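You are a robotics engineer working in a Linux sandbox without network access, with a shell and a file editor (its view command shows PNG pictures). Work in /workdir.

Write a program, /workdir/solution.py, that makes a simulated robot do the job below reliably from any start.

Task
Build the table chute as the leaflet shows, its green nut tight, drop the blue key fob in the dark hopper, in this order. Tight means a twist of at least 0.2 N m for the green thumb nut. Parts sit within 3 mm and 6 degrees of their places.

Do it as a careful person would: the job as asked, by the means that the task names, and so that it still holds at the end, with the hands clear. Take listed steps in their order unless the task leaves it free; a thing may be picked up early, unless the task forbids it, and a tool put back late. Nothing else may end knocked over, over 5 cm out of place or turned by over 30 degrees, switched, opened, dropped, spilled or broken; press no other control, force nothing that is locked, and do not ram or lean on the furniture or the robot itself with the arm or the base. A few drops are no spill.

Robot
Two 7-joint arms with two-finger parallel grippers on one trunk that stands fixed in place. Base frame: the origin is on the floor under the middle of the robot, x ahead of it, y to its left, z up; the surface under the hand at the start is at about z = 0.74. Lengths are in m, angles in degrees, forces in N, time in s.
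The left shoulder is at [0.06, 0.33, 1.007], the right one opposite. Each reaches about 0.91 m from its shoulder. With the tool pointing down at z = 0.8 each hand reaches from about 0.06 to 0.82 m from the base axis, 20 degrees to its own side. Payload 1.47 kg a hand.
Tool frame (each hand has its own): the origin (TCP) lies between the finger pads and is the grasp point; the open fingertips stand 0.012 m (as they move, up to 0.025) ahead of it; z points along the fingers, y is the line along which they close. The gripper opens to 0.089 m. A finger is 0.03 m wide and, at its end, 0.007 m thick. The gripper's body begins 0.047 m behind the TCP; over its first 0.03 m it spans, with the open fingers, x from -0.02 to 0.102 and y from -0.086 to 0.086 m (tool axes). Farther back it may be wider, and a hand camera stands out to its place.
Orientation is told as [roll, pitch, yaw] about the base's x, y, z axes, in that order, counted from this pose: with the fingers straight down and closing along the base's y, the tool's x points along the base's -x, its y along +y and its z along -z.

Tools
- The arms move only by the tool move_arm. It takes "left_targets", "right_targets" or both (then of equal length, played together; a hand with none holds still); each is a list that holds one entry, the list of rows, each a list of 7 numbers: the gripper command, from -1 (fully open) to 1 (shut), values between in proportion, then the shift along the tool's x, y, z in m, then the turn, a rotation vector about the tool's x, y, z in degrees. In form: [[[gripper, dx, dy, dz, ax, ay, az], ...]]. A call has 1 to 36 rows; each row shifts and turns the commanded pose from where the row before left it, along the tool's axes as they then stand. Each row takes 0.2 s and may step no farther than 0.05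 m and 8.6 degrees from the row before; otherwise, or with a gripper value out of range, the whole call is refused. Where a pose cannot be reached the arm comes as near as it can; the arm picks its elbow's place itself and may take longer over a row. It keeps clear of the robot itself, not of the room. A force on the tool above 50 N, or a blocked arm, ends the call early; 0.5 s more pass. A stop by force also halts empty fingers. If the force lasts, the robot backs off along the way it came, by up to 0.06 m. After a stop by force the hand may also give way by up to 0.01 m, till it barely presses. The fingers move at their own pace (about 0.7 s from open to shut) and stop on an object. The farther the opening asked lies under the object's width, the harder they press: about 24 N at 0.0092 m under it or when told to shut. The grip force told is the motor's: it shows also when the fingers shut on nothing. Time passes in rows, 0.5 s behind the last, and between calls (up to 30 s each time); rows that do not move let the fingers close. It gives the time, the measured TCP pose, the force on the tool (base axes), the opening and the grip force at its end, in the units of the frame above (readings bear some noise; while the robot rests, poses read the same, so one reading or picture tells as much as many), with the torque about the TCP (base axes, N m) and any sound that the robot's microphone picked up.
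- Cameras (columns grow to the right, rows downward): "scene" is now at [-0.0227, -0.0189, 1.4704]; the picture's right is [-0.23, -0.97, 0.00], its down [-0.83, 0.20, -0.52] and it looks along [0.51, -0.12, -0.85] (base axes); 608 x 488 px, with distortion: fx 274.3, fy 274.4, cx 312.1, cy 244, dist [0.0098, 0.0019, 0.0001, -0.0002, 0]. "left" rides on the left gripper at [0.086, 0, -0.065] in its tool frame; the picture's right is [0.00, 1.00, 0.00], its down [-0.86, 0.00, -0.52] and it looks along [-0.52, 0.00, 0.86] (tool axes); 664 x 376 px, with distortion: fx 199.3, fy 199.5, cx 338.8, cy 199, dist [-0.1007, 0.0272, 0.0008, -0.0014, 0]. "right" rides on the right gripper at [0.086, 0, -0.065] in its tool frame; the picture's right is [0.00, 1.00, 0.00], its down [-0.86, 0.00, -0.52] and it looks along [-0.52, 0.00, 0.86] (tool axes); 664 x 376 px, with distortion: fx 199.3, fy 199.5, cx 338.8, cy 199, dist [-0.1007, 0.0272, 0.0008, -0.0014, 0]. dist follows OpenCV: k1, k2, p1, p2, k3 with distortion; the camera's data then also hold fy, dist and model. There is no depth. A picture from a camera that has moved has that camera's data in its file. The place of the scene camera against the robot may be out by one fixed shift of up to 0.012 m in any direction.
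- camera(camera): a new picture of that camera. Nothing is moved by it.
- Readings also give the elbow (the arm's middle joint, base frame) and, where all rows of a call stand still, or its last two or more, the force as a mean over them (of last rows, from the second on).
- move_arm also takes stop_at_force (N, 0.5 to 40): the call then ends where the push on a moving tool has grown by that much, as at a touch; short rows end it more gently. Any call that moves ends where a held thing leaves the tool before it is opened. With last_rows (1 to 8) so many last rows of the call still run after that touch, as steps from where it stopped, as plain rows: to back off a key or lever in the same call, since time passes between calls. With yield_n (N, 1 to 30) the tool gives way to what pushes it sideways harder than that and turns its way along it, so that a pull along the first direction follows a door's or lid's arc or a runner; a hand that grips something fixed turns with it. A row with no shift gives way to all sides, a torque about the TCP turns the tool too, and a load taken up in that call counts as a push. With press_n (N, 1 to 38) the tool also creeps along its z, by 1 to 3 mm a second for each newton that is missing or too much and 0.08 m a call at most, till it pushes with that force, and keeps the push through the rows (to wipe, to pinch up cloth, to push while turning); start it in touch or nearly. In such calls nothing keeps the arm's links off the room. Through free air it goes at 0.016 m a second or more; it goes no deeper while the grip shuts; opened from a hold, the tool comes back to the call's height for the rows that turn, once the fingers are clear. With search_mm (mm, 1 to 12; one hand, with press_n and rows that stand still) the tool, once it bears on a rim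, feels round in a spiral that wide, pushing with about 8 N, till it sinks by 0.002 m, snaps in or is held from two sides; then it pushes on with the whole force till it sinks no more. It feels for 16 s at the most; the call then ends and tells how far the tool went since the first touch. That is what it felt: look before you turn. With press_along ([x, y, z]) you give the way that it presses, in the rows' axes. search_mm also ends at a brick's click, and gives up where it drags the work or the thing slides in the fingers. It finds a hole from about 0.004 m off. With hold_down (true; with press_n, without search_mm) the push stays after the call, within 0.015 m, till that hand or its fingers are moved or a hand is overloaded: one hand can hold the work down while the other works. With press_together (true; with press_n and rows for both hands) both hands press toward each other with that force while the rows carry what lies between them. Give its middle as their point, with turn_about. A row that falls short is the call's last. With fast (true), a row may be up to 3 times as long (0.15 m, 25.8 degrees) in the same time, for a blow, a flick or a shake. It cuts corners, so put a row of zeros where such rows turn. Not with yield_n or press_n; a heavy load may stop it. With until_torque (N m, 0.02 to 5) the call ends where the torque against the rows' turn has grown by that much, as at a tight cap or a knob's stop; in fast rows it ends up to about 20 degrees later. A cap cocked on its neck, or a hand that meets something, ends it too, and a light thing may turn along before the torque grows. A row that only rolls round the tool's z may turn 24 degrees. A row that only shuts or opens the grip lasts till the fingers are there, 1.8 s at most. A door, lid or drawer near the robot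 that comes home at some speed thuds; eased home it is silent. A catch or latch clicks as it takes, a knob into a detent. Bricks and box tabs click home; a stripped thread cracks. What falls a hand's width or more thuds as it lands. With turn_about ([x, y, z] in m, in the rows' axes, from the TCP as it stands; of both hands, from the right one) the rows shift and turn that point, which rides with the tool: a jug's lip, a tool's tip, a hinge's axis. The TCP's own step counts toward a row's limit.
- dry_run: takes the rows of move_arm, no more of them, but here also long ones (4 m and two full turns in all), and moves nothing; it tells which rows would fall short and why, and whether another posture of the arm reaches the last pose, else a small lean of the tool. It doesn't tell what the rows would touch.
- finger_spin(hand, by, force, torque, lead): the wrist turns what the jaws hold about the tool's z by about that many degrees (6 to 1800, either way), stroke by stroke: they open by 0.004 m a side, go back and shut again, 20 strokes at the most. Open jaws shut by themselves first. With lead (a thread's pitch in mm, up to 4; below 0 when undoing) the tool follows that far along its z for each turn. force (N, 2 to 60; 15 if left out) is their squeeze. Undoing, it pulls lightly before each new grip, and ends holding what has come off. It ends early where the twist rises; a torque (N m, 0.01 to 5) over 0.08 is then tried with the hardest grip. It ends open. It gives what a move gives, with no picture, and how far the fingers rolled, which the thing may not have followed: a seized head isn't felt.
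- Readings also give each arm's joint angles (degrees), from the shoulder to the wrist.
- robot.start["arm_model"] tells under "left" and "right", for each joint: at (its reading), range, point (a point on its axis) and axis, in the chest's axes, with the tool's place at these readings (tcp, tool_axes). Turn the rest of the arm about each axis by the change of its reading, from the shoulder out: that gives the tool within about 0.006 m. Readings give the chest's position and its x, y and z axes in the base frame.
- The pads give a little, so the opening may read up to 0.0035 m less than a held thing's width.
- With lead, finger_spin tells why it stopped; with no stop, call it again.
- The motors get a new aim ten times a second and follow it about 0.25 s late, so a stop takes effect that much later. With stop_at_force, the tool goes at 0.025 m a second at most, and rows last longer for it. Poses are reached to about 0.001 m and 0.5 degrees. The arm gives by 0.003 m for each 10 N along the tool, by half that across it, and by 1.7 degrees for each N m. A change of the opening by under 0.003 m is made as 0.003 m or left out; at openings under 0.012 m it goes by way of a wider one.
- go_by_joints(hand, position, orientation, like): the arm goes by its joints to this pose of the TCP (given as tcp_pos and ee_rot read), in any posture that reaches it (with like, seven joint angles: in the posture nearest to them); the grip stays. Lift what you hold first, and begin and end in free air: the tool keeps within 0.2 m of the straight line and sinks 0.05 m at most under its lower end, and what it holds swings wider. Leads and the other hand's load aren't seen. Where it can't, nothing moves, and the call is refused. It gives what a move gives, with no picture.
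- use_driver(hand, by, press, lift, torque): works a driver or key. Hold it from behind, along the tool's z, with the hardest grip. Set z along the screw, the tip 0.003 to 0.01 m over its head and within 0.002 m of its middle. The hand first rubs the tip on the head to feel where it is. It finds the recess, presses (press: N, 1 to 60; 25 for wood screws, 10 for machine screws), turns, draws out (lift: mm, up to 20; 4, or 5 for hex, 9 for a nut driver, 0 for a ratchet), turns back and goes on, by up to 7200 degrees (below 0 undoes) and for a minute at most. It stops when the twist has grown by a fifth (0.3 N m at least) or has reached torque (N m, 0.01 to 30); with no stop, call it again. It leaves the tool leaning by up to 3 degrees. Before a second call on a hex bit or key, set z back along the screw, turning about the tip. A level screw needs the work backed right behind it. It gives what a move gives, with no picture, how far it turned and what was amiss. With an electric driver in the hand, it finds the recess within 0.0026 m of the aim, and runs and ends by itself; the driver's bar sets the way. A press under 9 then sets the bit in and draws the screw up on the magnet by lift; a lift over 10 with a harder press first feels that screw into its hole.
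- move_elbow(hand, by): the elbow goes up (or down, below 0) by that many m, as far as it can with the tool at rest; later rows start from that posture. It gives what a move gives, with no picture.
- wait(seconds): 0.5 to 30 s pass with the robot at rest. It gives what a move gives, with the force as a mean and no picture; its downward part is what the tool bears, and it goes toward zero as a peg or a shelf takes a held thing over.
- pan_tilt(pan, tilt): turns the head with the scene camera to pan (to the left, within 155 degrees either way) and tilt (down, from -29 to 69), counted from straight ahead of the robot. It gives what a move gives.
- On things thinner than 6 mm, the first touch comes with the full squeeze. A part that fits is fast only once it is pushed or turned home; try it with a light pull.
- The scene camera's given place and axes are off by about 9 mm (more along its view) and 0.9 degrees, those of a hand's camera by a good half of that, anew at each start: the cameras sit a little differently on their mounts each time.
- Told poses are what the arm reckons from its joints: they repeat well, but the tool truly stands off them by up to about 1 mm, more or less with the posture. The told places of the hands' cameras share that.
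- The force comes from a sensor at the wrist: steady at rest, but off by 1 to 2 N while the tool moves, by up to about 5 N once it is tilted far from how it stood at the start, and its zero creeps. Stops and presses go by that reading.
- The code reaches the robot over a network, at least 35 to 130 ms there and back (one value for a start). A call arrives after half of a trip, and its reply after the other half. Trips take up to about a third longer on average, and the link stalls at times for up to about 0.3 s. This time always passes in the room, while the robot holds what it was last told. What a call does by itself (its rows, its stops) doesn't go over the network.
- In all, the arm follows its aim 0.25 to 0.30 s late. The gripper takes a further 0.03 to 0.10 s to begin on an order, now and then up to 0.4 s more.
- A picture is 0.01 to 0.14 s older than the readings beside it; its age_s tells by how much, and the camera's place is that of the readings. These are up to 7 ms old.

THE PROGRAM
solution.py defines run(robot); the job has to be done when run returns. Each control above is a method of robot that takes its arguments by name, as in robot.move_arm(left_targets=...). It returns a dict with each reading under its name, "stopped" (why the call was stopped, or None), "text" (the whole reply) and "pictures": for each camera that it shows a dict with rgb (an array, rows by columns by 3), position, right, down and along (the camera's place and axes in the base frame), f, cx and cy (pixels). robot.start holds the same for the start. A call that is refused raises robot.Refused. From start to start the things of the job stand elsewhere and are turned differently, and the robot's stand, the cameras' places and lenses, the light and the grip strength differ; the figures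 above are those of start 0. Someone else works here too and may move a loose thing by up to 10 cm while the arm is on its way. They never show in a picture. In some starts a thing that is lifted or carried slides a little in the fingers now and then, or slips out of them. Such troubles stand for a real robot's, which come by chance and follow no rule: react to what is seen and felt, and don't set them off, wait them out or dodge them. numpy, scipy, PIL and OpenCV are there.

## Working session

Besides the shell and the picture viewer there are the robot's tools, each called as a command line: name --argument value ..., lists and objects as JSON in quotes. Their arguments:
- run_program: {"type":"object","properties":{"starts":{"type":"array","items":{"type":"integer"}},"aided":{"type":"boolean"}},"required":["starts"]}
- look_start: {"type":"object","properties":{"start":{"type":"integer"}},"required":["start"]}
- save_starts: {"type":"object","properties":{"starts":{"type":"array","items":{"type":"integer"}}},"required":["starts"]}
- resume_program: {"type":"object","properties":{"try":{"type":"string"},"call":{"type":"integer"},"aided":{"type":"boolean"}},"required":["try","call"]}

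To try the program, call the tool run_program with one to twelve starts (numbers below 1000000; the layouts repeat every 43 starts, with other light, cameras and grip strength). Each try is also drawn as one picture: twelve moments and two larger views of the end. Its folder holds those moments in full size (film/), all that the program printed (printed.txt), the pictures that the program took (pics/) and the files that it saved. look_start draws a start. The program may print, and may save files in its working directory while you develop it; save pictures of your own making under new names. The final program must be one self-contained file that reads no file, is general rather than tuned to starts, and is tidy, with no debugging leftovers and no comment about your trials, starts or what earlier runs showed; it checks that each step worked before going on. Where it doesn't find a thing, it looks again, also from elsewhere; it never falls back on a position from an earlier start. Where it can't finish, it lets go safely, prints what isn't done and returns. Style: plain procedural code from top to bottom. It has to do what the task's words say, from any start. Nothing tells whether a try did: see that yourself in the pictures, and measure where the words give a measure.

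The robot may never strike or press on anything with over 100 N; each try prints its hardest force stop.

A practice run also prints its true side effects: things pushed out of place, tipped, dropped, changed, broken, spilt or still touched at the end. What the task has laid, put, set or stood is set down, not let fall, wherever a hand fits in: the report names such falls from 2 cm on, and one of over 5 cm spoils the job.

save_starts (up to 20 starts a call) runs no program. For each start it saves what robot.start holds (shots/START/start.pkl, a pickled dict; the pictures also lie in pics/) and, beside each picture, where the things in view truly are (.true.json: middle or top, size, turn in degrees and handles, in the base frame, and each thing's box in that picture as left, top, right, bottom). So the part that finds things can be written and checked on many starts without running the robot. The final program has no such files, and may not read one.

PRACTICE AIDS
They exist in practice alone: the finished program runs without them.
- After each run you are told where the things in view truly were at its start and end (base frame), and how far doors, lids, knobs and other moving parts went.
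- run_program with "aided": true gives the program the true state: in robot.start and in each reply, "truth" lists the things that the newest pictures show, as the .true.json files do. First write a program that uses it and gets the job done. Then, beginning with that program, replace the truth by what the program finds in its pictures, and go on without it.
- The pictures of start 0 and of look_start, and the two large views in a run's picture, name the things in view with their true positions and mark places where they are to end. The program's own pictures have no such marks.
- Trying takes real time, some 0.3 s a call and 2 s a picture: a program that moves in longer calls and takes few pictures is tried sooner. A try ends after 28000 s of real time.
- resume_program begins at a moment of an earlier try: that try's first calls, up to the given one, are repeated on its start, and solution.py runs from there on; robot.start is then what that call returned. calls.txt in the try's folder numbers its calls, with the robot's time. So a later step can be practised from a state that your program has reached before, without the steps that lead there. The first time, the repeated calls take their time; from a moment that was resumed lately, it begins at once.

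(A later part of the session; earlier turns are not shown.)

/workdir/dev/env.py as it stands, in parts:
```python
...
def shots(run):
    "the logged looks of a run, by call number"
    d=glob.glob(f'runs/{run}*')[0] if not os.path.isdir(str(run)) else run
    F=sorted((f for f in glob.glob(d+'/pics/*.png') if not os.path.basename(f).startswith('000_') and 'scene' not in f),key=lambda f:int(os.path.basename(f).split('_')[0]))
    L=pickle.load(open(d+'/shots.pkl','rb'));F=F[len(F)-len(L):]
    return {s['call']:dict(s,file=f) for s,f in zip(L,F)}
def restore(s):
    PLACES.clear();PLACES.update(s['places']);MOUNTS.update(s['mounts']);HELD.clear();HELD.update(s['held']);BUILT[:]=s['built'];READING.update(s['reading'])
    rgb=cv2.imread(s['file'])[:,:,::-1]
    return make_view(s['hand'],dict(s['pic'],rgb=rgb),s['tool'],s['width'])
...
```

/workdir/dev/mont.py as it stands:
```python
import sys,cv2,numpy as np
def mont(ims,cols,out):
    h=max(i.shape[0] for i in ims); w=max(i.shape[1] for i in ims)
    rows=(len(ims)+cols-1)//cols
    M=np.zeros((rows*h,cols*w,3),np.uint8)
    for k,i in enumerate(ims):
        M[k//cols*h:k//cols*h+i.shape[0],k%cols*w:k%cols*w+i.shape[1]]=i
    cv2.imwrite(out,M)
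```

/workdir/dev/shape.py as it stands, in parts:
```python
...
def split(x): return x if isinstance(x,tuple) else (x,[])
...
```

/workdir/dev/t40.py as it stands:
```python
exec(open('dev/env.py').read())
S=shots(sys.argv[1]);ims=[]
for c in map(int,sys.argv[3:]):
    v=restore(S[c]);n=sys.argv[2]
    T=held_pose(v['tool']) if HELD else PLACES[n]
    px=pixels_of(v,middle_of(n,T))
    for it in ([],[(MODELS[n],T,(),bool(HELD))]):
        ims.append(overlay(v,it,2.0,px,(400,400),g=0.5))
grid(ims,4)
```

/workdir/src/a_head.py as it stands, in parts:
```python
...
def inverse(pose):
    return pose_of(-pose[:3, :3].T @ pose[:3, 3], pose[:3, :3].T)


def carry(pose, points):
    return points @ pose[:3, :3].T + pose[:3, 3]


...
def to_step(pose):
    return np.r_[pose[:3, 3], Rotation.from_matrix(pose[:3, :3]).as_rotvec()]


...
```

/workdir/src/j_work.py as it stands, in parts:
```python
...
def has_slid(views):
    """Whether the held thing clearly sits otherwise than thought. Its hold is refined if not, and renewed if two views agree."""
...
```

```bash
cd /workdir && cat src/j_work.py; cat dev/tail.py; cat mk.sh; cat dev/mkres.py
```

```text
# ---------------------------------------------------------------- keeping track of things

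def find_again(name, views, near=None):
    """Looks for a thing where it last was, in its rack and then on the table."""
    guesses = [PLACES[name]] if name in PLACES else []
    for board, racked in RACKED.items():
        if name in racked and (board in PLACES and follow(board, views) or find_board(board, views)):
            guesses.append(PLACES[board] @ shift(racked[name] * MM, 0, BOARD_TOP * MM))
    return find(name, views, near, guesses)


def search_near(robot, name, spot):
    """Looks from four sides of a spot for a thing, and for the loose things round it that are off their places."""
    views = look_round(robot, nearest_hand(spot), spot, 0.96, 0.07)
    moved = {other: PLACES.pop(other) for other in loose_near(name, [spot]) if other != "dish" and not follow(other, views)}
    found = find_again(name, views, spot)
    for other, place in moved.items():
        if not find(other, views, middle_of(other, place)):
            PLACES[other] = place
    return found


def search_for(robot, name):
    """Looks for a thing where it last was, then over the whole table, lower each time, and close to what shows there."""
    if name in PLACES and search_near(robot, name, middle_of(name)):
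        return True
    for plan in SURVEYS:
        views = survey(robot, *plan)
        spots = [middle_of(name)] if find_again(name, views) else likely_spots(name, views, STANCES[name][1], None)[:2]
        if any(search_near(robot, name, spot) for spot in spots):
            return True
    return False


def suppose_nut_hidden():
    """Takes a nut that shows nowhere to lie under the guard, if that is propped up on nothing known."""
    if "nut" not in PLACES and "guard" in PLACES:
        middle = middle_of("guard")
        if middle[2] - middle_of("guard", rested("guard", PLACES["guard"]))[2] > 0.004:
            PLACES["nut"] = set_at("nut", STANCES["nut"][0], ground_under(middle))


def fit_in_hand(pose, views, stiffness, reaches):
    """Fits the held thing to views from its hand's camera; gives (support, pose), the pose in the tool's frame."""
    name, fingers = HELD["name"], hand_model(views[0]["width"], True)
    riding = [dict(view, told=inverse(view["tool"]) @ view["told"]) for view in views]
    pose = fit(MODELS[name], pose, riding, stiffness, [(fingers, np.eye(4))], reaches, True)
    share = colour_shares(name, views[0]["tool"] @ pose, views[:1], [(fingers, views[0]["tool"])], True)[0]
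    return support(MODELS[name], pose, riding, [(fingers, np.eye(4))], True) - 0.5 * (1 - share), pose


def has_slid(views):
    """Whether the held thing clearly sits otherwise than thought. Its hold is refined if not, and renewed if two views agree."""
    model, gripped, down = MODELS[HELD["name"]], inverse(HELD["hold"]), -views[0]["tool"][2, :3]
    pinch = shift(z=(fingertip(views[0]["width"]) - 10) * MM)
    steady, firm = fit_in_hand(gripped, views, stiffness_of((6, 1, 0.1), (0.03, 0.2, 0.03)), (4, 3, 2, 2))
    sliding = stiffness_of((0.6, 0.3, 1.5), (0.03, 2, 0.03), lever=pinch[:3, 3] - carry(gripped, model["middle"]))
    results = []
    for drop, angle in np.mgrid[0:0.037:0.004, -8:9:4].reshape(2, -1).T:
        start = shift(*drop * down) @ pinch @ turn("y", angle) @ inverse(pinch) @ gripped
        backing, pose = fit_in_hand(start, views, sliding, (6, 4, 3, 2))
        distance, angle = apart(inverse(gripped) @ pinch, inverse(pose) @ pinch)
        results.append((backing - np.clip(10 * (distance - 0.005), 0, 0.1) - 0.015 * max(angle - 5, 0), pose))
    backing, slid = max(results, key=lambda entry: entry[0])
    moved = np.linalg.norm(carry(slid, model["corners"]) - carry(firm, model["corners"]), axis=1).max()
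    clear = moved > 0.0025 and backing > max(steady + 0.13, 0.3)
    if len(views) > 1 or not clear:
        HELD["hold"] = inverse(slid if clear else between(gripped, firm, 0.4))
    return clear


def plate_offset(view):
    """The shift by which this view sees the plate off its place; it makes up for the arm's and the camera's errors."""
    model, place = MODELS["plate"], PLACES["plate"]
    blockers = blockers_for("plate") + [(MODELS[HELD["name"]], held_pose(view["tool"]))]
    pose = fit(model, place, [view], stiffness_of((1, 1, 0.01), (0.005, 0.005, 0.005)), blockers)
    return pose @ inverse(place)


def sits_home(name, views):
    """Whether the views show a part in its place."""
    backing, pose = settle(name, PLACES[name], views, (4, 3, 2))
    return (backing > 0.33 and min(colour_shares(name, pose, views, blockers_for(name))) > 0.3
            and np.linalg.norm(middle_of(name, pose) - middle_of(name)) < 0.004 and apart(pose, PLACES[name])[1] < 6)


def comes_down(robot):
    """Whether the dropped fob has run down the chute, and into the dish if that stands at its foot."""
    del PLACES["fob"]
    foot, reach = PLACES["plate"][:3, 3], np.inf
    views = look_round(robot, nearest_hand(foot), foot, 0.96, 0.07)
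    if "dish" in PLACES and follow("dish", views, 0.3) and np.linalg.norm((middle_of("dish") - foot)[:2]) < 0.05:
        foot, reach = middle_of("dish"), DISH_WALL
    if any(np.linalg.norm(spot - foot[:2]) < reach for spot in coloured_spots(views, "blue", 0.03, 0.02, foot)[:1]):
        return True
    return search_for(robot, "fob") and np.linalg.norm((middle_of("fob") - foot)[:2]) < reach


# ---------------------------------------------------------------- taking

FALLEN = []                         # the things that have slipped out of the fingers


def still_held(robot, move):
    """Whether the fingers, shut anew, stand on the thing. If they don't, it has fallen somewhere under the hand."""
    hand = move["hand"]
    set_grip(robot, hand, 0)
    if abs(width_of(hand) - move["width"]) < min(4, 0.6 * move["width"]):
        return True
    if HELD:
        FALLEN.append(move["name"])
        PLACES[move["name"]] = set_at(move["name"], STANCES[move["name"]][0], ground_under(tool_of(hand)[:3, 3]))
        HELD.clear()
    return False


def let_go(robot, hand, opening, way):
    glide(robot, hand, tool_of(hand))
    set_grip(robot, hand, opening)
    glide(robot, hand, shift(*way) @ AIMS[hand], stop_at_force=8)


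def take(robot, move):
    """Comes to a thing with two looks, grips it and lifts it. Tells "held", "lost" or "again" for a new plan."""
    name, hand, (opening, way) = move["name"], move["hand"], move["coming"]
    planned = PLACES[name]
    tool = planned @ move["hold"]
    if use(robot, hand):
        set_grip(robot, hand, opening)
    if BUSY["hand"] != hand or not travel(robot, hand, shift(*way) @ tool):
        FAILED.append((hand, tool))
        return "again"
    for share, least in ((0.5, SEEN), (0, 0.3)):
        if not follow(name, [look(robot, hand)], least):
            FAILED.append((hand, tool))
            return "lost"
        if np.linalg.norm(middle_of(name) - middle_of(name, planned)) > 0.005 or apart(planned, PLACES[name])[1] > 7:
            return "again"
        tool = PLACES[name] @ move["hold"]
        reached = glide(robot, hand, shift(*way * (share + 0.4)) @ tool, shift(*way * share) @ tool, stop_at_force=5)
        if not reached:
            break
    if not (reached and still_held(robot, move)):
        FAILED.append((hand, tool))
        let_go(robot, hand, opening, way)
        return "lost"
    HELD.update(name=name, hold=move["hold"])
    del PLACES[name]
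    glide(robot, hand, raised(tool, LIFT), stop_at_force=15)
    return "held" if still_held(robot, move) else "lost"


# ---------------------------------------------------------------- putting

def height_over(hand, goal):
    return middle_of(HELD["name"], held_pose(tool_of(hand)))[2] - middle_of(HELD["name"], goal)[2]


def touch_down(robot, hand, goal, depth):
    """Lowers the held thing, slowly from just above the mouth of its seat on, till it touches."""
    tool = goal @ HELD["hold"]
    if glide(robot, hand, raised(tool, depth + 0.006), stop_at_force=4):
        glide(robot, hand, raised(tool, -0.006), pace=0.003, stop_at_force=4)


def tap_round(robot, hand, goal, reach):
    """Sets the held part down on spots ever farther round its aim till it sinks. A loose pillar would go along with a rub."""
    rim = height_over(hand, goal)
    for k in range(1, 25):
        tool = shift(*0.13 * reach * MM * k ** 0.5 * turn("z", 137.5 * k)[:3, 0]) @ goal @ HELD["hold"]
        glide(robot, hand, raised(tool_of(hand), 0.003), raised(tool, rim + 0.003))
        glide(robot, hand, raised(tool, -0.006), pace=0.003, stop_at_force=5)
        if height_over(hand, goal) < rim - 0.004:
            break


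def feel_home(robot, hand, goal, depth, reach):
    """Lowers the held part and feels round for its seat if it stands on the rim; tells whether it is in."""
    touch_down(robot, hand, goal, depth)
    if height_over(hand, goal) > depth + 0.009:
        return False
    if height_over(hand, goal) > 0.003:
        press_down(robot, hand, 7)
    if HELD["name"] in PILLAR_UNDER and height_over(hand, goal) > depth - 0.005:
        tap_round(robot, hand, goal, reach)
    elif height_over(hand, goal) > 0.003:
        press_down(robot, hand, 12, search_mm=reach)
    if height_over(hand, goal) < depth - 0.005:
        press_down(robot, hand, 14)
    return -0.008 < height_over(hand, goal) < (0.008 if HELD["name"] == "hopper" else depth - 0.005)


def thread_holds(robot, hand):
    """Whether the held nut resists a light pull."""
    start = tool_of(hand)
    holds = not glide(robot, hand, raised(start, 0.005), pace=0.002, stop_at_force=3)
    glide(robot, hand, start, pace=0.002, stop_at_force=4)
    return holds


def start_thread(robot, hand, goal, depth, reach):
    """Sets the nut on the stud's tip and feels round if need be; tells whether the thread has taken it.

    A nut that has fallen may be upside down. Then it slips all the way down the stud, and that is noted in the hold.
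    """
    touch_down(robot, hand, goal, depth)
    height, holds = height_over(hand, goal), thread_holds(robot, hand)
    if not holds and height > THREAD / 2:
        press_down(robot, hand, 8, search_mm=reach)
        height, holds = height_over(hand, goal), thread_holds(robot, hand)
    if not holds and height < THREAD / 2 and "nut" in FALLEN:
        HELD["hold"] = turned_over("nut") @ HELD["hold"]
    return holds


def twist_on(hand, axis):
    """The torque (N m) about an upright axis that works against screwing down."""
    return READING[hand + "_moment"][2] + np.cross(tool_of(hand)[:3, 3] - axis, force_of(hand))[2]


def screw_poses(axis, start, first, last):
    return [screwed(axis, degrees) @ start for degrees in np.linspace(first, last, int(abs(last - first) / 7.9) + 2)[1:]]


def creep_round(robot, hand, axis, stroke, zero):
    """Turns the snug nut on in small steps; gives the highest twist that has lasted for three of them, and the highest of all."""
    start, twists = AIMS[hand], [0, 0]
    for degrees in range(3, min(stroke, 45) + 1, 3):
        glide(robot, hand, screwed(axis, degrees) @ start)
        twists.append(twist_on(hand, axis) - zero)
        if np.mean(twists[-3:]) > 1.4 * TIGHT or twists[-1] > 2.2 * TIGHT:
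            break
    return np.convolve(twists, np.ones(3) / 3).max(), max(twists)


def tighten(robot, move):
    """Screws the nut down stroke by stroke, and once it is snug in small steps; tells whether it is home and tight.

    The twist has to last well over its mark or, where the fingers slip before that, pass the mark in three strokes.
    """
    hand, start, stud = move["hand"], AIMS[move["hand"]], middle_of("nut", move["goal"])
    axis = stud + np.clip(middle_of("nut", held_pose(start)) - stud, -MM, MM)
    lowest = carry(start, hand_model(NUT_OPENING, True)["corners"])[:, 2].min()
    home = raised(start, move["goal"][2, 3] + OVER_ARM - lowest)
    stroke, turned, snug, passes = max(stroke_from(hand, home), 30), 0, False, 0
    for _ in range(12 * 360 // stroke):
        zero = twist_on(hand, axis)
        set_grip(robot, hand, 0)
        if snug:
            lasting, peak = creep_round(robot, hand, axis, stroke, zero)
            snug, passes = peak > 0.7 * TIGHT, passes + (peak > 1.05 * TIGHT)
            if lasting > 1.4 * TIGHT or passes == 3:
                return turned > 4 * 360
        else:
            snug = not glide(robot, hand, *screw_poses(axis, start, 0, stroke), until_torque=0.7 * TIGHT)
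        degrees = apart(start, tool_of(hand))[1]
        turned += degrees
        set_grip(robot, hand, NUT_OPENING)
        start = raised(home, max(THREAD - PITCH * turned / 360, 0))
        glide(robot, hand, *screw_poses(axis, start, degrees, 0))
        if apart(start, tool_of(hand))[0] > 1.3 * MM:
            AIMS[hand] = tool_of(hand)
            glide(robot, hand, start)
    return passes > 0


def lower(robot, move, view, reach):
    """Brings the held thing down to its goal from where it hovers; tells whether it is there."""
    name, hand = move["name"], move["hand"]
    if not move["home"]:
        touch_down(robot, hand, move["goal"], 0.004)
        return height_over(hand, move["goal"]) < 0.012
    goal, depth = plate_offset(view) @ move["goal"], seat_of(name)[1]
    if name == "fob":
        glide(robot, hand, raised(goal, depth) @ HELD["hold"], goal @ HELD["hold"], stop_at_force=4)
        return height_over(hand, goal) < depth / 2
    return (start_thread if name == "nut" else feel_home)(robot, hand, goal, depth, reach)


def carry_to_goal(robot, move):
    """Brings the held thing to its goal, or else to a rest on the table; gives the move that ended there, or None."""
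    hand, misses, slid = move["hand"], 0, False
    for _ in range(9):
        arrived = travel(robot, hand, hover_over(move) @ HELD["hold"])
        if not still_held(robot, move):
            return None
        if not arrived:
            glide(robot, hand, raised(tool_of(hand), 0.015), stop_at_force=10)
        view = look(robot, hand)
        slid = has_slid([view]) and not slid
        if slid:
            glide(robot, hand, *[pose for pose, _ in ladder(hand, tool_of(hand), joints_of(hand))[1:2]])
            has_slid([view, look(robot, hand)])
        else:
            if arrived and lower(robot, move, view, 4 + 3 * misses):
                return move
            if arrived:
                glide(robot, hand, raised(tool_of(hand), move["rise"] - height_over(hand, move["goal"])), stop_at_force=15)
            misses += 1
            FAILED.append((hand, move["goal"] @ HELD["hold"]))
        move = misses < 5 and goal_for_held(move, misses < 3)
        if not move:
            break
    return None


def set_down(robot, hand):
    """Lowers whatever the hand still holds onto what lies under it, and lets go."""
    if HELD:
        glide(robot, hand, raised(tool_of(hand), TABLE_Z - tool_of(hand)[2, 3]), stop_at_force=4)
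        PLACES[HELD["name"]] = held_pose(tool_of(hand))
        HELD.clear()
        let_go(robot, hand, openings(width_of(hand))[1], STAND_OFF * UP)


def put(robot, move):
    """Seats the held thing or sets it down, lets go and looks at it. Tells "home", "again", "lost" or "stuck"."""
    name, hand = move["name"], move["hand"]
    ended = carry_to_goal(robot, move)
    if ended is None:
        set_down(robot, hand)
        return "lost"
    tight = name != "nut" or not ended["home"] or tighten(robot, ended)
    PLACES[name] = ended["goal"]
    HELD.clear()
    let_go(robot, hand, *ended["going"])
    if not ended["home"]:
        return "again" if lies_level(name, PLACES[name]) and clearances(name, PLACES[name]).min() < 0.003 else "lost"
    if not tight:
        return "stuck"
    if name == "fob":
        return "home" if comes_down(robot) else "again"
    views = [look(robot, hand)]
    if sits_home(name, views) or sits_home(name, views + look_round(robot, hand, middle_of(name), 0.96, 0.07)):
        return "home"
    return "stuck" if name == "nut" else "lost"


def shove(robot, move):
    """Pushes a thing along the ground with shut fingers. Tells "lost" for a part, which has to be looked at anew, or "again"."""
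    name, hand, tool, way = move["name"], move["hand"], move["tool"], move["way"]
    SHOVED.append(name)
    if not use(robot, hand):
        return "again"
    set_grip(robot, hand, 0)
    if not travel(robot, hand, shift(*move["way out"]) @ tool):
        return "again"
    if glide(robot, hand, raised(tool, 0.005), tool, stop_at_force=4):
        glide(robot, hand, shift(*way * (move["slack"] + move["length"])) @ tool, stop_at_force=10)
        PLACES[name] = shift(*way * max((tool_of(hand) - tool)[:3, 3] @ way - move["slack"], 0)) @ PLACES[name]
    glide(robot, hand, raised(tool, 0.005), shift(*move["way out"]) @ tool, stop_at_force=8)
    if name == "dish":
        follow(name, [look(robot, hand)])
    return "again" if name == "dish" else "lost"


# ---------------------------------------------------------------- the job

def build(robot, name):
    """Brings one part home; tells whether that worked."""
    lost = None if name in PLACES else name
    FAILED.clear()
    for _ in range(14):
        if lost and not search_for(robot, lost):
            suppose_nut_hidden()
        move, lost = name in PLACES and next_move(name), None
        if not move:
            return False
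        state = shove(robot, move) if "way" in move else take(robot, move)
        if state == "held":
            state = put(robot, move)
        if state in ("home", "stuck"):
            return state == "home"
        if state == "lost":
            lost = move["name"]
    return False


def take_stock(robot):
    """Finds all things, from afar first and then with close views of the plate, and again while a part is missing."""
    views = [make_view(hand, robot.start["pictures"][hand], tool_of(hand), width_of(hand)) for hand in HANDS]
    find_plate(views)
    use(robot, "left")
    views += survey(robot, *SURVEYS[0])
    find_plate(views)
    calibrate(views, ["plate"], (6, 6, 5, 4, 3, 2), False)
    calibrate(views, ["plate"], (5, 4, 3, 2))
    find_leaflet(views)
    find_the_rest(views)
    for hand in sorted(HANDS, key=lambda hand: hand != BUSY["hand"]):
        views += look_round(robot, hand, carry(PLACES["plate"], np.array([-0.02, 0.08, 0])), 0.89, 0.03)
    calibrate(views, ["plate"], (3, 2, 2))
    find_the_rest(views)
    for plan in SURVEYS[1:]:
        if any(name not in PLACES for name in ORDER):
            views += survey(robot, *plan)
            find_the_rest(views)
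    suppose_nut_hidden()


def run(robot):
    note(robot.start)
    for hand in HANDS:
        ARMS[hand], AIMS[hand] = arm_geometry(robot.start, hand), tool_of(hand)
        GRIPS[hand], MOUNTS[hand] = OPEN, np.eye(4)
    try:
        take_stock(robot)
        for name in ORDER:
            if not build(robot, name):
                break
            BUILT.append(name)
    except Exception as error:
        print("Stopped by an error:", repr(error))
        set_down(robot, BUSY["hand"])
    if len(BUILT) < len(ORDER):
        print("Not done:", ", ".join(ORDER[len(BUILT):]))
    park(robot, BUSY["hand"])


# ---- development logging
import pickle as _pk, time as _tm, traceback as _tb
_LOG = open('dev.txt', 'w'); _SHOTS = []; _DEPTH = [0]; _TRUTH = {}; _CALLS = [0]; _INHAND = {}; _QUIET = []
np.set_printoptions(precision=1, suppress=True, linewidth=200)
_TN={"short pillar":"short pillar","medium pillar":"medium pillar","tall pillar":"tall pillar","low section":"low slide section","medium section":"medium slide section","high section":"high-walled slide section","hopper":"dark hopper","nut":"green thumb nut","guard":"orange dish guard","sign":"green sign","fob":"blue key fob","dish":"clear dish","print board":"print board","pillar board":"pillar board","leaflet":"chute leaflet"}
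def _log(*a):
    print('%4d %6.1f ' % (_CALLS[0], READING.get('time', 0)) + '  ' * _DEPTH[0], *a, file=_LOG, flush=True)
def _brief(x):
    if isinstance(x, dict):
        if 'coming' in x:
            a, b = (PLACES[x['name']] if x['name'] in PLACES else np.eye(4)) @ x['hold'], x['goal'] @ x['hold']
            return '<%s %s c%.1f w%.0f tilt %.0f/%.0f cam %.0f/%.0f open %.0f/%.0f>' % (x['name'], x['hand'], x['cost'], x['width'], tilt_of(a), tilt_of(b), heading(a), heading(b), x['coming'][0], x['going'][0]) + ('' if x['home'] else ' TABLE %s' % (x['goal'][:3, 3] * 1000))
        if 'way' in x: return '<SHOVE %s %s c%.1f tilt %.0f by %s>' % (x['name'], x['hand'], x['cost'], tilt_of(x['tool']), x['way'] * x['length'] * 1000)
        return 'view' if 'image' in x else 'dict'
    if isinstance(x, np.ndarray): return '%s y%.0f' % (x[:3, 3] * 1000, heading(x)) if x.shape == (4, 4) else str(x * 1000 if np.abs(x).max() < 2 else x)
    if isinstance(x, (list, tuple)): return '[%d]' % len(x) if len(x) > 3 or isinstance(x, list) else '(' + ','.join(map(_brief, x)) + ')'
    if isinstance(x, (float, np.floating)): return '%.3f' % x
    return '' if isinstance(x, _Robot) else str(x)
def _state(): return {**{k: v for k, v in PLACES.items()}, **({'held': HELD['hold']} if HELD else {})}
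def _wrap(name, changes=False):
    if name not in globals(): return
    f = globals()[name]
    def g(*a, **k):
        before, t = _state(), _tm.process_time()
        if name in ('take', 'put', 'search_for', 'tighten', 'shove'): _log(name, *map(_brief, a[:2]))
        _DEPTH[0] += 1
        if name == 'tighten': _QUIET.append(1)
        try: r = f(*a, **k)
        except Exception: _log(_tb.format_exc()); raise
        finally: _DEPTH[0] -= 1
        extra = ''
        if name == 'tighten': _QUIET.clear()
        if changes:
            for n, p in _state().items():
                if n in before and p is not before[n] and (n == 'plate' or n not in BUILT):
                    if n == 'held': d = to_step(inverse(p) @ before[n]); d[:3] = carry(inverse(p), MODELS[HELD['name']]['middle']) - carry(inverse(before[n]), MODELS[HELD['name']]['middle'])
                    else: d = np.r_[middle_of(n, p) - middle_of(n, before[n]), to_step(p @ inverse(before[n]))[3:]]
                    extra += ' %s%s' % (n, d * [1e3, 1e3, 1e3, 57.3, 57.3, 57.3])
        if name == 'feel_home': extra = 'seated-aim %s seated-global %s' % ((middle_of(HELD['name'], held_pose(tool_of(a[1]))) - middle_of(HELD['name'], a[2])) * 1000, (middle_of(HELD['name'], held_pose(tool_of(a[1]))) - middle_of(HELD['name'], homes_of(HELD['name'])[0])) * 1000)
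        if name == 'search_near':
            t0 = _TRUTH.get(_TN[a[1]], {})
            extra = 'true %s tilt %s' % (np.array(t0.get('centre', [0] * 3)) * 1000, t0.get('tilt')) + (' err %s tilt %.0f' % ((middle_of(a[1]) - t0.get('centre', 0)) * 1000, np.degrees(np.arccos(np.clip(PLACES[a[1]][2, 2], -1, 1)))) if r else '')
        if name == 'find_the_rest': extra = str([n for n in _TN if n not in PLACES])
        if name in ('follow', 'sits_home'): extra += ' sup %.2f' % settle(a[0], PLACES[a[0]], a[1])[0]
        if name == 'take_stock': extra = 'plate %s %.2f missing %s' % (PLACES['plate'][:2, 3] * 1000, heading(PLACES['plate']), [n for n in _TN if n not in PLACES])
        _log('=', name, _brief(r), extra, 'cpu%.0f' % (_tm.process_time() - t) if _tm.process_time() - t > 1 else '')
        return r
    globals()[name] = g
class _Robot:
    def __init__(s, r): s.r, s.start, s.Refused = r, r.start, r.Refused
    def __getattr__(s, n):
        def g(**k):
            _CALLS[0] += 1
            hand = k.get('hand') or k.get('camera') or ('left' if 'left_targets' in k else 'right')
            try: r = getattr(s.r, n)(**k)
            except s.r.Refused as e:
                _log('!REFUSED', n, e); raise
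            for t in r.get('truth') or []:
                t = t if isinstance(t, dict) else {}
                if 'centre' in t:
                    old = _TRUTH.get(t['name'])
                    if old and np.linalg.norm(np.subtract(old['centre'], t['centre'])) > 0.0025 and t['name'] != _TN.get(HELD.get('name')):
                        _log('#MOVED', t['name'], old['centre'], old['yaw'], '->', t['centre'], t['yaw'], t['tilt'])
                    _TRUTH[t['name']] = t
                    if t['name'] == _TN.get(HELD.get('name')) and n != 'camera' and not _QUIET:
                        T = pose_of(r[hand + '_tcp_pos'], Rotation.from_euler('xyz', r[hand + '_ee_rot'], degrees=True).as_matrix() @ FINGERS_DOWN)
                        now = carry(inverse(T), np.array(t['centre'])) * 1000
                        if _INHAND.get('name') == t['name'] and np.linalg.norm(now - _INHAND['at']) > 2.2:
                            _log('#SLID', t['name'], now - _INHAND['at'], 'gravity', -T[2, :3], 'tilt', _INHAND['tilt'], t['tilt'])
                        if _INHAND.get('name') != t['name'] or np.linalg.norm(now - _INHAND['at']) > 2.2: _INHAND.update(name=t['name'], at=now, tilt=t['tilt'])
            if not HELD: _INHAND.clear()
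            if n == 'camera':
                pic = {a: b for a, b in r['pictures'][hand].items() if a != 'rgb'}
                _SHOTS.append(dict(call=_CALLS[0], hand=hand, pic=pic, tool=tool_of(hand), width=width_of(hand), places=dict(PLACES), mounts=dict(MOUNTS), held=dict(HELD), built=list(BUILT), truth=r.get('truth'), reading={a: b for a, b in READING.items() if a not in ('pictures', 'truth', 'text', 'arm_model')}))
                t = _TRUTH.get(_TN.get(HELD.get('name')))
                _log('.look', hand, 'held err %s yaw %s tilt %s' % ((middle_of(HELD['name'], held_pose(tool_of(hand))) - t['centre']) * 1000, t['yaw'], t['tilt']) if t and r.get('truth') else '')
                return r
            rows = (k.get('left_targets') or k.get('right_targets') or [[]])[0]
            opts = {a: b for a, b in k.items() if a not in ('left_targets', 'right_targets', 'hand', 'position', 'orientation', 'like', 'press_along')}
            odd = ''
            if n == 'go_by_joints':
                odd = 'dt%.1f dq%.0f off%.0f' % (r['time'] - READING['time'], np.abs(np.subtract(k['like'], joints_of(hand))).max(), np.abs(np.subtract(k['like'], r[hand + '_joint angles'])).max())
            said = [l for l in r['text'].split('\n') if l.strip() and l.split(':')[0].strip() not in r]
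            _log('.' + n, hand[0], len(rows) or '', opts or '', odd, np.array(r[hand + '_tcp_pos']) * 1000, 'F', np.array(r[hand + '_force']), 'M%.2f nut %s %s' % (r[hand + '_moment'][2], _TRUTH.get(_TN['nut'], {}).get('yaw'), _TRUTH.get(_TN['nut'], {}).get('centre', [0] * 3)[2]) if HELD.get('name') == 'nut' else '', 'w%.1f' % (r[hand + '_grip_width'] * 1000), (r['stopped'] or '').split('; the commanded')[0].replace('the force on the tool changed by as much as was asked', 'touch').replace('stopped in ', '').replace(' (%s hand)' % hand, ''), ' | '.join(said)[:400],
                 {a: r[a] for a in r if a not in s.start and a not in ('stopped', 'text', 'truth') and not any(w in a for w in ('mean force', 'joints allow', 'stopped in'))} or '')
            return r
        return g
for _n in ('take', 'put', 'next_move', 'park', 'take_stock', 'search_for', 'search_near', 'tighten', 'feel_home', 'goal_for_held', 'start_thread', 'find_again', 'find_the_rest', 'shove', 'in_the_way', 'plate_offset', 'tap_round', 'creep_round', 'comes_down'): _wrap(_n)
for _n in ('follow', 'has_slid', 'sits_home'): _wrap(_n, True)
_run = run
def run(robot):
    try: _run(_Robot(robot))
    except Exception:
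        _log(_tb.format_exc()); print(_tb.format_exc()[-600:])
    _pk.dump(_SHOTS, open('shots.pkl', 'wb'))
#!/bin/sh
cd /workdir && cat src/*.py $1 dev/tail.py > solution.py && python3 -c "import ast;ast.parse(open('solution.py').read())" && wc -l solution.py
"mkres.py RUN SHOTCALL BODY : builds solution.py with the state of that logged look, for resume_program"
import sys,pickle,base64,subprocess
exec(open('dev/env.py').read())
run,call,body=sys.argv[1],int(sys.argv[2]),sys.argv[3]
s=[x for x in pickle.load(open(f'runs/{run}/shots.pkl','rb')) if x['call']<=call][-1]
st=pickle.load(open('shots/%d/start.pkl'%(int(run.split('start')[1].split('_')[0])%43),'rb'))
L=lambda d:{k:np.asarray(v).tolist() if isinstance(v,np.ndarray) else v for k,v in d.items()}
state=dict(p=L(s['places']),m=L(s['mounts']),h=L(s['held']),b=s['built'],busy=s['hand'],a={h:L(arm_geometry(st,h)) for h in HANDS})
open('/tmp/res.py','w').write('''
def _resume(robot):
    S=%r
    A=lambda d:{k:np.array(v) if isinstance(v,list) else v for k,v in d.items()}
    note(robot.start);PLACES.update(A(S['p']));MOUNTS.update(A(S['m']));HELD.update(A(S['h']));BUILT[:]=S['b'];BUSY['hand']=S['busy']
    for h in HANDS: ARMS[h]=A(S['a'][h]);GRIPS[h]=0.0 if HELD and h==S['busy'] else width_of(h)
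'''%state+open(body).read())
subprocess.run(['./mk.sh','/tmp/res.py'])
```

```bash
cd /workdir && ls runs | tail -12 && cat dev/env.py | head -80 && cat dev/sum.py && grep -n "sign" runs/032*1018*/dev.txt | head -20
```

```text
030_start1005
031_start1004
032_start1010
032_start1011
032_start1012
032_start1013
032_start1014
032_start1015
032_start1016
032_start1017
032_start1018
032_start1019
import sys,os,pickle,time,glob,json
os.environ.setdefault('OMP_NUM_THREADS','1');os.environ.setdefault('OPENBLAS_NUM_THREADS','1')
sys.path.insert(0,'/workdir/dev')
for _f in sorted(glob.glob('/workdir/src/*.py')): exec(compile(open(_f).read(),_f,'exec'))
from mont import mont
np.set_printoptions(precision=3,suppress=True,linewidth=170)
cv2.setNumThreads(1)
def truth(s):
    D={}
    for f in glob.glob(f'/workdir/shots/{s%43}/pics/*.true.json'):
        for t in json.load(open(f))['things']: D[t['name']+('T' if 'top' in t else '')]=t
    return D
def overlay(v,items,z=1.0,c=None,size=None,flip=True,g=0.7):
    H,W=v['image'].shape[:2];size=size or (int(W*z),int(H*z));c=(W/2,H/2) if c is None else c;s=-z if flip else z
    A=np.array([[s,0,size[0]/2-s*c[0]],[0,s,size[1]/2-s*c[1]]])
    im=cv2.warpAffine((255*(np.clip(v['image'][:,:,::-1],0,255)/255.)**g).astype(np.uint8),A,size,flags=cv2.INTER_CUBIC)
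    for it in items:
        m,T=it[:2];_,px,_,_=visible_edges(v,m,T,*it[2:])
        for q in px: cv2.circle(im,tuple(int(x*16) for x in A@np.r_[q,1]),10,(0,0,255),-1,cv2.LINE_AA,4)
    return im
import multiprocessing as mp
plates=pickle.load(open('dev/plates.pkl','rb'))
def load(s,cal=False):
    MOUNTS.update({h:np.eye(4) for h in HANDS});PLACES.clear()
    V=[make_view(*l) for l in pickle.load(open(f'data/survey_{s}.pkl','rb'))]
    if cal:
        M,T=pickle.load(open(f'data/cal_{s}.pkl','rb'));MOUNTS.update(M);PLACES['plate']=T
    return V
SS=sorted(int(f.split('_')[1][:-4]) for f in glob.glob('data/survey_*'))
TN={"short pillar":"short pillar","medium pillar":"medium pillar","tall pillar":"tall pillar","low section":"low slide section","medium section":"medium slide section","high section":"high-walled slide section","hopper":"dark hopper","nut":"green thumb nut","guard":"orange dish guard","sign":"green sign","fob":"blue key fob","dish":"clear dish","print board":"print board","pillar board":"pillar board","leaflet":"chute leaflet"}
def err(s,n,T):
    t=truth(s).get(TN.get(n))
    if t is None: return '?'
    return '%s %d'%(','.join(map(str,((carry(T,MODELS[n]['middle'])-t['centre'])*1000).round().astype(int))),(heading(T)-t['yaw']+180)%360-180)
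def pmap(f,L):
    with mp.Pool(2) as P:
        for o in P.imap(f,L): print(o,flush=True)
def true_scene(s):
    "PLACES from the truth files, else from the survey"
    st=pickle.load(open(f'shots/{s}/start.pkl','rb'))
    for h in HANDS: ARMS[h]=arm_geometry(st,h);GRIPS[h]=OPEN
    note(st);PLACES.clear()
    if os.path.exists(f'data/pl_{s}.pkl'): PLACES.update(pickle.load(open(f'data/pl_{s}.pkl','rb')))
    else: return False
    return True
def desc(m,pose):
    if m is None: return 'NONE'
    if 'way' in m: return 'SHOVE %s c%.1f'%(m['name'],m['cost'])
    a,b=pose@m['hold'],m['goal']@m['hold']
    return '%s c%.1f w%.0f tilt %.0f/%.0f cam %.0f/%.0f open %.0f/%.0f'%(m['hand'][0],m['cost'],m['width'],tilt_of(a),tilt_of(b),heading(a),heading(b),m['coming'][0],m['going'][0])+('' if m.get('home',1) else ' TABLE %s'%m['goal'][:3,3].round(2))
def shots(run):
    "the logged looks of a run, by call number"
    d=glob.glob(f'runs/{run}*')[0] if not os.path.isdir(str(run)) else run
    F=sorted((f for f in glob.glob(d+'/pics/*.png') if not os.path.basename(f).startswith('000_') and 'scene' not in f),key=lambda f:int(os.path.basename(f).split('_')[0]))
    L=pickle.load(open(d+'/shots.pkl','rb'));F=F[len(F)-len(L):]
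    return {s['call']:dict(s,file=f) for s,f in zip(L,F)}
def restore(s):
    PLACES.clear();PLACES.update(s['places']);MOUNTS.update(s['mounts']);HELD.clear();HELD.update(s['held']);BUILT[:]=s['built'];READING.update(s['reading'])
    rgb=cv2.imread(s['file'])[:,:,::-1]
    return make_view(s['hand'],dict(s['pic'],rgb=rgb),s['tool'],s['width'])
def grid(ims,n,path='view/a.png'):
    while len(ims)%n: ims.append(ims[0]*0)
    cv2.imwrite(path,np.vstack([np.hstack(ims[k:k+n]) for k in range(0,len(ims),n)]))
"sum.py RUNPREFIX : the notable lines of the runs' logs"
import sys,glob,re,os
N=int(os.environ.get('N',24))
for d in sorted(glob.glob('runs/%s*'%sys.argv[1]),key=lambda d:int(re.sub(r'\D','',d.split('start')[1]))):
    L=open(d+'/dev.txt').read().split('\n');o=[];miss=[];tw=''
    for k,l in enumerate(L):
        s=re.sub(r'\s+',' ',l).strip();w=s.split(' ');t=' '.join(w[:1]+w[2:]).replace("'",'')
        m=re.search(r'= feel_home (\w+) seated-aim \[ ?(\S+) (\S+) ',s)
        if m: miss.append('%.1f'%(float(m[2])**2+float(m[3])**2)**.5+('' if m[1]=='True' else '!'))
        if '= tighten' in s: tw='nut %s M%s'%(w[4],re.search(r' M(\S+)',L[k-1])[1] if ' M' in L[k-1] else '?')
        if (re.search(r'#SLID|#MOVED|REFUSED|Traceback|Error|= (take|put) (again|lost|stuck)|= (has_slid) True|= (feel_home|start_thread|sits_home|follow|park|find_again|search_for) False|= search_near|#FAILED|  shove |SHOVE|= next_move None|= goal_for_held|TABLE.*cpu|left the|blocked|above 50|too high',s)
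            or '= find_the_rest' in s and '[]' not in s or 'sound' in s or ('touch' in s and re.search(r"force': (5|6|8|10|15)\}",s))):
            if '#MOVED dark hopper' in s and '0.98' in s.split('->')[0] and '0.98' in s.split('->')[1]: continue
            if '#MOVED' in s and re.search(r'fob|nut',s) and k>len(L)-40: continue
            if "#SLID" in s and (not os.environ.get("SLID") and ("INJECT" in L[k-1] or max(abs(float(x)) for x in re.search(r"\[(.*?)\]",s)[1].split())<3.4)) or "= put lost" in s: continue
            if "REFUSED" in s and o and "REFUSED" in o[-1]: o[-1]+=" "+w[0];continue
            o.append('  '+t[:int(sys.argv[2]) if len(sys.argv)>2 else 150])
    E=[l for l in L if re.match(r' *\d+ +\d+\.\d',l)][-1]
    print(d[5:],'calls',E.split()[0],'t',E.split()[1],'aim',' '.join(miss),tw);print('\n'.join(o[:N]+(['  ...']+o[-4:] if len(o)>N else [])))
558: 429  780.3  = next_move <sign right c4.0 w60 tilt 20/20 cam -3/-180 open 80/80>  cpu5
559: 429  780.3  take  <sign right c4.0 w60 tilt 20/20 cam -3/-180 open 80/80>
564: 433  790.7    = follow True  sign[-0.   0.5 -0.   0.  -0.   0.5] sup 0.64 
567: 435  793.2    = follow True  sign[ 1.4 -0.8 -0.   0.  -0.   2.3] sup 0.54 
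573: 439  800.6  put  <sign right c4.0 w60 tilt 20/20 cam 90/-180 open 80/80>
583: 446  812.4    = goal_for_held <sign right c0.6 w60 tilt 20/20 cam 90/-180 open 80/80>  
```

```bash
cd /workdir && awk '/take .*<sign/{p=1} p' runs/032*1018*/dev.txt | cut -c1-220 | head -70
```

```text
 429  780.3  take  <sign right c4.0 w60 tilt 20/20 cam -3/-180 open 80/80>
 430  780.3    .move_arm r 1   [ 640.4 -365.2  886.5] F [-0.9 -0.5 -0.7]  w81.2   
 431  786.0    .go_by_joints r   dt2.3 dq66 off0 [ 527.3 -368.5  898. ] F [-0.9 -0.2 -0.3]  w81.2   
 432  788.3    .move_arm r 2 {'stop_at_force': 6}  [ 527.4 -368.3  857.9] F [-0.9 -0.1 -0.2]  w81.2   
 433  790.7    .look right 
 433  790.7    = follow True  sign[-0.   0.5 -0.   0.  -0.   0.5] sup 0.64 
 434  790.7    .move_arm r 3 {'stop_at_force': 5}  [ 513.5 -366.4  820.2] F [-0.5 -0.2  0.1]  w81.2   
 435  793.2    .look right 
 435  793.2    = follow True  sign[ 1.4 -0.8 -0.   0.  -0.   2.3] sup 0.54 
 436  793.2    .move_arm r 3 {'stop_at_force': 5}  [ 501.7 -366.7  783.3] F [-0.6 -0.2  0. ]  w81.2   
 437  795.7    .move_arm r 1   [ 501.9 -366.7  783.3] F [-1.1  0.1  2.7]  w60.1   
 438  797.4    .move_arm r 2 {'stop_at_force': 15}  [ 500.9 -366.8  822.5] F [-0.9 -0.1  0. ]  w60.1   
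 439  799.8    .move_arm r 1   [ 500.8 -366.8  822.3] F [-0.8 -0.1 -0.1]  w60.1   
 439  800.6  = take held  
 439  800.6  put  <sign right c4.0 w60 tilt 20/20 cam 90/-180 open 80/80>
 440  800.6    .go_by_joints r   dt4.1 dq138 off4 [ 551.9  -53.7 1083. ] F [-0.2  0.   0.4]  w60.1   
 441  804.7    .move_arm r 7   [565.4 -53.9 846.5] F [-0.4 -0.3  0.1]  w60.1   
 442  807.5    .move_arm r 2 {'stop_at_force': 6}  [578.4 -53.7 808.2] F [-0.5  0.1 -0.2]  w60.1   
 443  809.9    .move_arm r 1   [578.4 -53.8 808.3] F [-0.4  0.2 -0.1]  w60.1   
 444  810.7    .look right 
 444  810.7    = has_slid True  
 445  810.7    .move_arm r 2   [553.5 -67.1 836.8] F [-0.4 -0.3 -0.1]  w60.1   
 446  812.4    .look right 
 446  812.4    = has_slid False  held[ 0.4 -0.3  0.   0.  -0.  -0. ] 
 446  812.4    = goal_for_held <sign right c0.6 w60 tilt 20/20 cam 90/-180 open 80/80>  
 447  812.4    .move_arm r 2   [553.5 -66.7 877.3] F [-0.5 -0.2  0.2]  w60.1   
 448  814.4    .go_by_joints r   dt1.2 dq20 off1 [552.3 -53.5 884.1] F [-0.5 -0.2  0.1]  w60.1   
 449  815.6    .move_arm r 2   [566.1 -54.  845.8] F [ 0.  -0.1  0.3]  w60.1   
 450  816.6    .move_arm r 2 {'stop_at_force': 6}  [579.6 -53.8 808.9] F [-0.5 -0.1  0.5]  w60.1   
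 451  819.0    .move_arm r 1   [579.6 -53.7 809. ] F [-0.6 -0.1  0.5]  w60.1   
 452  819.8    .look right 
 452  819.8    = has_slid True  
 452  819.8    = plate_offset [ 0.9  1.2 -0. ] y0  
 453  819.8      .move_arm r 2 {'stop_at_force': 4}  [580.5 -52.8 802.6] F [-0.3 -0.3  0.6]  w60.1   
 454  821.4      .move_arm r 9 {'stop_at_force': 4}  [581.1 -52.5 801.3] F [-0.2 -0.2  0.4]  w60.1 row 3: touch  
 455  822.7      .move_arm r 5 {'press_n': 7}  [580.9 -51.4 800.9] F [-1.4 -1.2  7. ]  w60.1   
 456  824.3      .move_arm r 5 {'press_n': 12, 'search_mm': 4}  [582.4 -50.9 790. ] F [-0.7 -0.2  1.6]  w60.1 row 5: it sank and bears again, or is held from two sides  {'the right tool went since the first touch': [0.00
 457  827.4      .move_arm r 5 {'press_n': 14}  [585.1 -49.6 789.5] F [-3.1 -2.1 12.6]  w60.1   
 457  829.0    = feel_home True seated-aim [5.5 2.9 4.5] seated-global [6.4 4.2 4.5] 
 458  829.0    .move_arm r 2   [583.8 -51.3 789.8] F [ 0.2 -0.2  3.2]  w60.1   
 459  830.0    .move_arm r 1   [582.7 -51.1 787.9] F [-0.7 -0.6  0.3]  w80.0   
 460  831.3    .move_arm r 3 {'stop_at_force': 8}  [556.5 -51.7 863.6] F [-0.1  0.   0.1]  w80.0   
 461  835.3    .look right 
 461  835.3    = sits_home True  sup 0.31 
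 461  835.3  = put home  cpu3
 461  835.3  = next_move <fob right c2.0 w6 tilt 10/10 cam 88/0 open 26/26>  cpu2
 461  835.3  take  <fob right c2.0 w6 tilt 10/10 cam 88/0 open 26/26>
 462  835.3    .move_arm r 1   [556.7 -51.8 863.7] F [-0.1  0.   0.3]  w26.0   
 463  838.4    .move_arm r 3   [542.8 -54.2 940.6] F [-0.6 -0.4  0. ]  w26.0   
 464  839.7    .go_by_joints r   dt1.7 dq46 off2 [ 492.2 -240.2  860. ] F [-0.6 -0.2 -0.1]  w26.0   
 465  841.4    .look right 
 465  841.4    = follow True  fob[-0.2  1.9  0.  -0.   0.  -0.1] sup 0.75 
 466  841.4    .move_arm r 3 {'stop_at_force': 5}  [ 492.3 -230.8  820.4] F [-1.  -0.4  0. ]  w26.0   
 467  844.0    .look right 
 467  844.0    = follow True  fob[ 1.   1.7  0.  -0.   0.  -0.9] sup 0.66 
 468  844.0    .move_arm r 3 {'stop_at_force': 5}  [ 493.5 -222.3  781.4] F [-0.8 -0.5  0. ]  w26.0   
 469  846.5    .move_arm r 1   [ 493.7 -222.4  781.7] F [-0.5 -0.5  1.9]  w5.6   
 470  847.7    .move_arm r 2 {'stop_at_force': 15}  [ 493.9 -222.7  821.1] F [-0.4  0.1 -0.3]  w5.6   
 471  850.1    .move_arm r 1   [ 493.8 -222.6  820.9] F [-0.4  0.1 -0.4]  w5.6   
 471  850.9  = take held  
 471  850.9  put  <fob right c2.0 w6 tilt 10/10 cam 180/0 open 26/26>
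 472  850.9    .move_arm r 3   [ 493.8 -222.8  901.7] F [-0.7 -0.5 -0.5]  w5.6   
 473  852.4    .go_by_joints r   dt3.1 dq117 off1 [ 637.5   11.7 1093.1] F [-0.4 -0.2  0.1]  w5.6   
 474  855.5    .move_arm r 2 {'stop_at_force': 6}  [ 637.1   11.7 1053.3] F [-0.5  0.   0.4]  w5.6   
 475  857.9    .move_arm r 1   [ 637.    11.7 1053.2] F [-0.5  0.   0.4]  w5.6   
 476  858.8    .look right 
 476  858.8    = has_slid False  held[ 0.6  0.1  0.  -0.   0.   0. ] 
 476  858.8    = plate_offset [ 0.9  0.  -0. ] y-0  
 477  858.8    .move_arm r 3 {'stop_at_force': 4}  [ 638.    11.7 1009.2] F [-0.6 -0.2  0.2]  w5.6   
 478  861.9    .move_arm r 2   [ 638.    11.8 1009.3] F [-0.6 -0.2  0.4]  w5.6   
```

```bash
cd /workdir && cat > /tmp/st.py <<'E'
import glob,re,collections
D=collections.defaultdict(list)
for d in sorted(glob.glob('runs/02[5-9]*')+glob.glob('runs/03*')):
    try: L=open(d+'/dev.txt').read().split('\n')
    except: continue
    name=None;fh=None
    for l in L:
        m=re.search(r' put  <(.*?) (left|right)',l)
        if m: name=m[1]
        m=re.search(r'= feel_home (\w+) seated-aim \[(.*?)\]',l)
        if m: fh=[float(x) for x in m[2].split()]
        m=re.search(r'= sits_home (\w+) .*sup (\S+)',l)
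        if m: D[name].append((float(m[2]),m[1][0],fh,d[5:]))
import numpy as np
for n,v in D.items():
    v.sort()
    s=np.array([x[0] for x in v]);print(n,len(v),np.percentile(s,[0,5,25,50,75,100]).round(2))
    for x in v[:5]: print('    ',x)
    if n!='nut':
        a=np.array([x[2] for x in v]);print('   xy',np.percentile(np.hypot(a[:,0],a[:,1]),[50,75,90,95,100]).round(1),'z',np.percentile(a[:,2],[0,5,50,95,100]).round(1))
E
python3 /tmp/st.py
```

```text
short pillar 31 [0.24 0.5  0.55 0.61 0.69 0.77]
     (0.24, 'F', [-0.3, -0.3, 0.5], '025_start100')
     (0.48, 'T', [-0.2, 0.7, 0.6], '032_start1018')
     (0.51, 'T', [0.2, 0.2, -0.7], '029_start1006')
     (0.51, 'T', [0.6, -0.8, 0.1], '032_start1019')
     (0.52, 'T', [-0.2, 0.1, 0.0], '029_start1002')
   xy [0.6 0.9 1.7 2.2 2.5] z [-1.1 -0.6  0.1  1.8  7.4]
medium pillar 29 [0.38 0.5  0.67 0.71 0.76 0.84]
     (0.38, 'T', [0.7, -0.6, -0.2], '032_start1018')
     (0.43, 'T', [-1.4, -0.9, 1.2], '029_start1001')
     (0.61, 'T', [0.7, -1.1, -0.1], '032_start1019')
     (0.62, 'T', [0.5, -0.1, -0.3], '032_start1011')
     (0.64, 'T', [0.7, -0.1, -0.1], '029_start1004')
   xy [0.9 1.1 1.4 1.7 2.7] z [-0.9 -0.4  0.   0.4  1.2]
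tall pillar 27 [0.63 0.67 0.71 0.73 0.81 0.9 ]
     (0.63, 'T', [1.6, -0.7, -0.2], '025_start100')
     (0.67, 'T', [1.7, -0.7, -1.1], '029_start1002')
     (0.68, 'T', [1.4, -0.7, 1.4], '032_start1011')
     (0.68, 'T', [2.0, -0.7, -0.3], '032_start1016')
     (0.68, 'T', [2.1, -0.9, 2.9], '032_start1012')
   xy [1.9 2.2 2.3 2.5 4.3] z [-2.7 -1.   0.1  1.4  2.9]
low section 26 [0.46 0.48 0.53 0.56 0.58 0.64]
     (0.46, 'T', [0.4, -1.5, -0.5], '029_start1002')
     (0.47, 'T', [0.9, -1.2, -0.6], '032_start1011')
     (0.51, 'T', [0.8, -0.7, -0.1], '032_start1014')
     (0.51, 'T', [0.9, -1.1, -0.7], '029_start1006')
     (0.52, 'T', [1.2, -1.1, -0.7], '032_start1019')
   xy [1.7 2.  2.6 2.8 2.9] z [-1.5 -1.3 -0.5  0.1  1.4]
medium section 26 [0.37 0.38 0.41 0.47 0.51 0.71]
     (0.37, 'T', [1.0, -2.2, -0.5], '025_start91')
     (0.38, 'T', [1.8, -1.1, 0.1], '032_start1019')
     (0.39, 'T', [0.8, -1.6, 0.1], '025_start104')
     (0.39, 'T', [1.7, -1.4, -0.8], '029_start1007')
     (0.4, 'T', [1.4, -1.1, -0.2], '029_start1008')
   xy [2.  2.3 2.5 2.7 2.8] z [-1.  -1.  -0.3  0.2  0.3]
high section 26 [0.45 0.46 0.49 0.52 0.55 0.58]
     (0.45, 'T', [1.3, -1.2, -0.3], '032_start1011')
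     (0.46, 'T', [1.9, -1.4, -0.2], '025_start91')
     (0.48, 'T', [1.5, -1.4, -0.2], '032_start1013')
     (0.48, 'T', [1.6, -1.4, 0.0], '029_start1002')
     (0.48, 'T', [1.8, -1.1, -0.1], '025_start104')
   xy [2.  2.3 2.6 2.7 2.7] z [-0.6 -0.5 -0.   0.4  1. ]
hopper 26 [0.49 0.52 0.59 0.61 0.64 0.68]
     (0.49, 'T', [0.7, 0.3, -0.2], '029_start1006')
     (0.52, 'T', [0.5, 0.4, -0.4], '032_start1016')
     (0.53, 'T', [0.8, 0.6, -0.5], '032_start1019')
     (0.55, 'T', [-0.2, 0.0, -0.7], '032_start1014')
     (0.57, 'T', [-0.4, 0.3, -1.0], '029_start1008')
   xy [0.6 0.9 1.6 1.8 2. ] z [-6.9 -2.  -0.4  0.2  0.3]
nut 26 [0.45 0.57 0.67 0.72 0.79 0.86]
     (0.45, 'T', [-0.3, -1.5, -0.9], '025_start104')
     (0.57, 'T', [-0.9, -0.3, -1.1], '025_start88')
     (0.58, 'T', [0.8, 0.6, -0.5], '032_start1019')
     (0.65, 'T', [-0.4, 0.3, -1.0], '029_start1008')
     (0.66, 'T', [-0.3, -0.1, -0.2], '025_start86')
guard 41 [0.43 0.44 0.56 0.76 0.86 0.91]
     (0.43, 'T', [0.9, -0.9, -1.4], '025_start108')
     (0.44, 'T', [0.4, 0.7, -0.1], '029_start1005')
     (0.44, 'T', [0.8, -2.2, -2.0], '029_start1002')
     (0.45, 'F', [-0.8, -3.4, -3.6], '032_start1013')
     (0.47, 'T', [-0.2, -4.7, 4.4], '029_start1000')
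   xy [1.2 2.2 3.5 4.7 5.7] z [-3.6 -2.5 -0.4  1.4  4.4]
sign 25 [0.31 0.65 0.81 0.86 0.88 0.91]
     (0.31, 'T', [5.5, 2.9, 4.5], '032_start1018')
     (0.64, 'T', [0.3, -0.9, 1.5], '025_start104')
     (0.7, 'T', [1.1, 0.2, 0.1], '029_start1006')
     (0.77, 'T', [0.1, 0.0, 0.0], '032_start1019')
     (0.79, 'T', [1.0, -0.5, 0.2], '025_start100')
   xy [1.1 1.6 2.5 3.6 6.2] z [-1.4 -0.8  0.1  2.9  4.5]
```

```bash
cd /workdir && cat > /tmp/t1.py <<'E'
exec(open('dev/env.py').read())
S=shots('032_start1018')
src=open('src/j_work.py').read()
a=src.index('def has_slid');b=src.index('def plate_offset')
exec(src[a:b].replace("    if len(views) > 1 or","    print('steady %.2f backing %.2f moved %.1f'%(steady,backing,moved*1000), (carry(slid,model['middle'])-carry(gripped,model['middle']))*1000, to_step(slid@inverse(gripped))[3:]*57.3)\n    if len(views) > 1 or"))
V={c:restore(S[c]) for c in (444,446,452)}
for cs in ((444,),(446,),(452,),(444,446),(444,446,452)):
    restore(S[444]);print(cs,end=' ');has_slid([V[c] for c in cs])
E
python3 /tmp/t1.py; python3 dev/t40.py 032_start1018 sign 435 444 446 452 461
```

```text
(444,) steady 0.25 backing 0.45 moved 3.4 [ 2.68  -0.042  1.879] [-0.001  7.035  0.001]
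(446,) steady 0.49 backing 0.51 moved 4.4 [-0.26  -0.036  2.859] [ 0.001 -4.712 -0.001]
(452,) steady 0.25 backing 0.37 moved 6.2 [-0.308  0.118  3.339] [-0.001 -6.649  0.   ]
(444, 446) steady 0.39 backing 0.49 moved 5.7 [-1.43   0.28   3.978] [ 0.    -3.509 -0.002]
(444, 446, 452) steady 0.36 backing 0.48 moved 6.2 [-1.703  0.464  4.302] [-0.    -3.655 -0.003]
```

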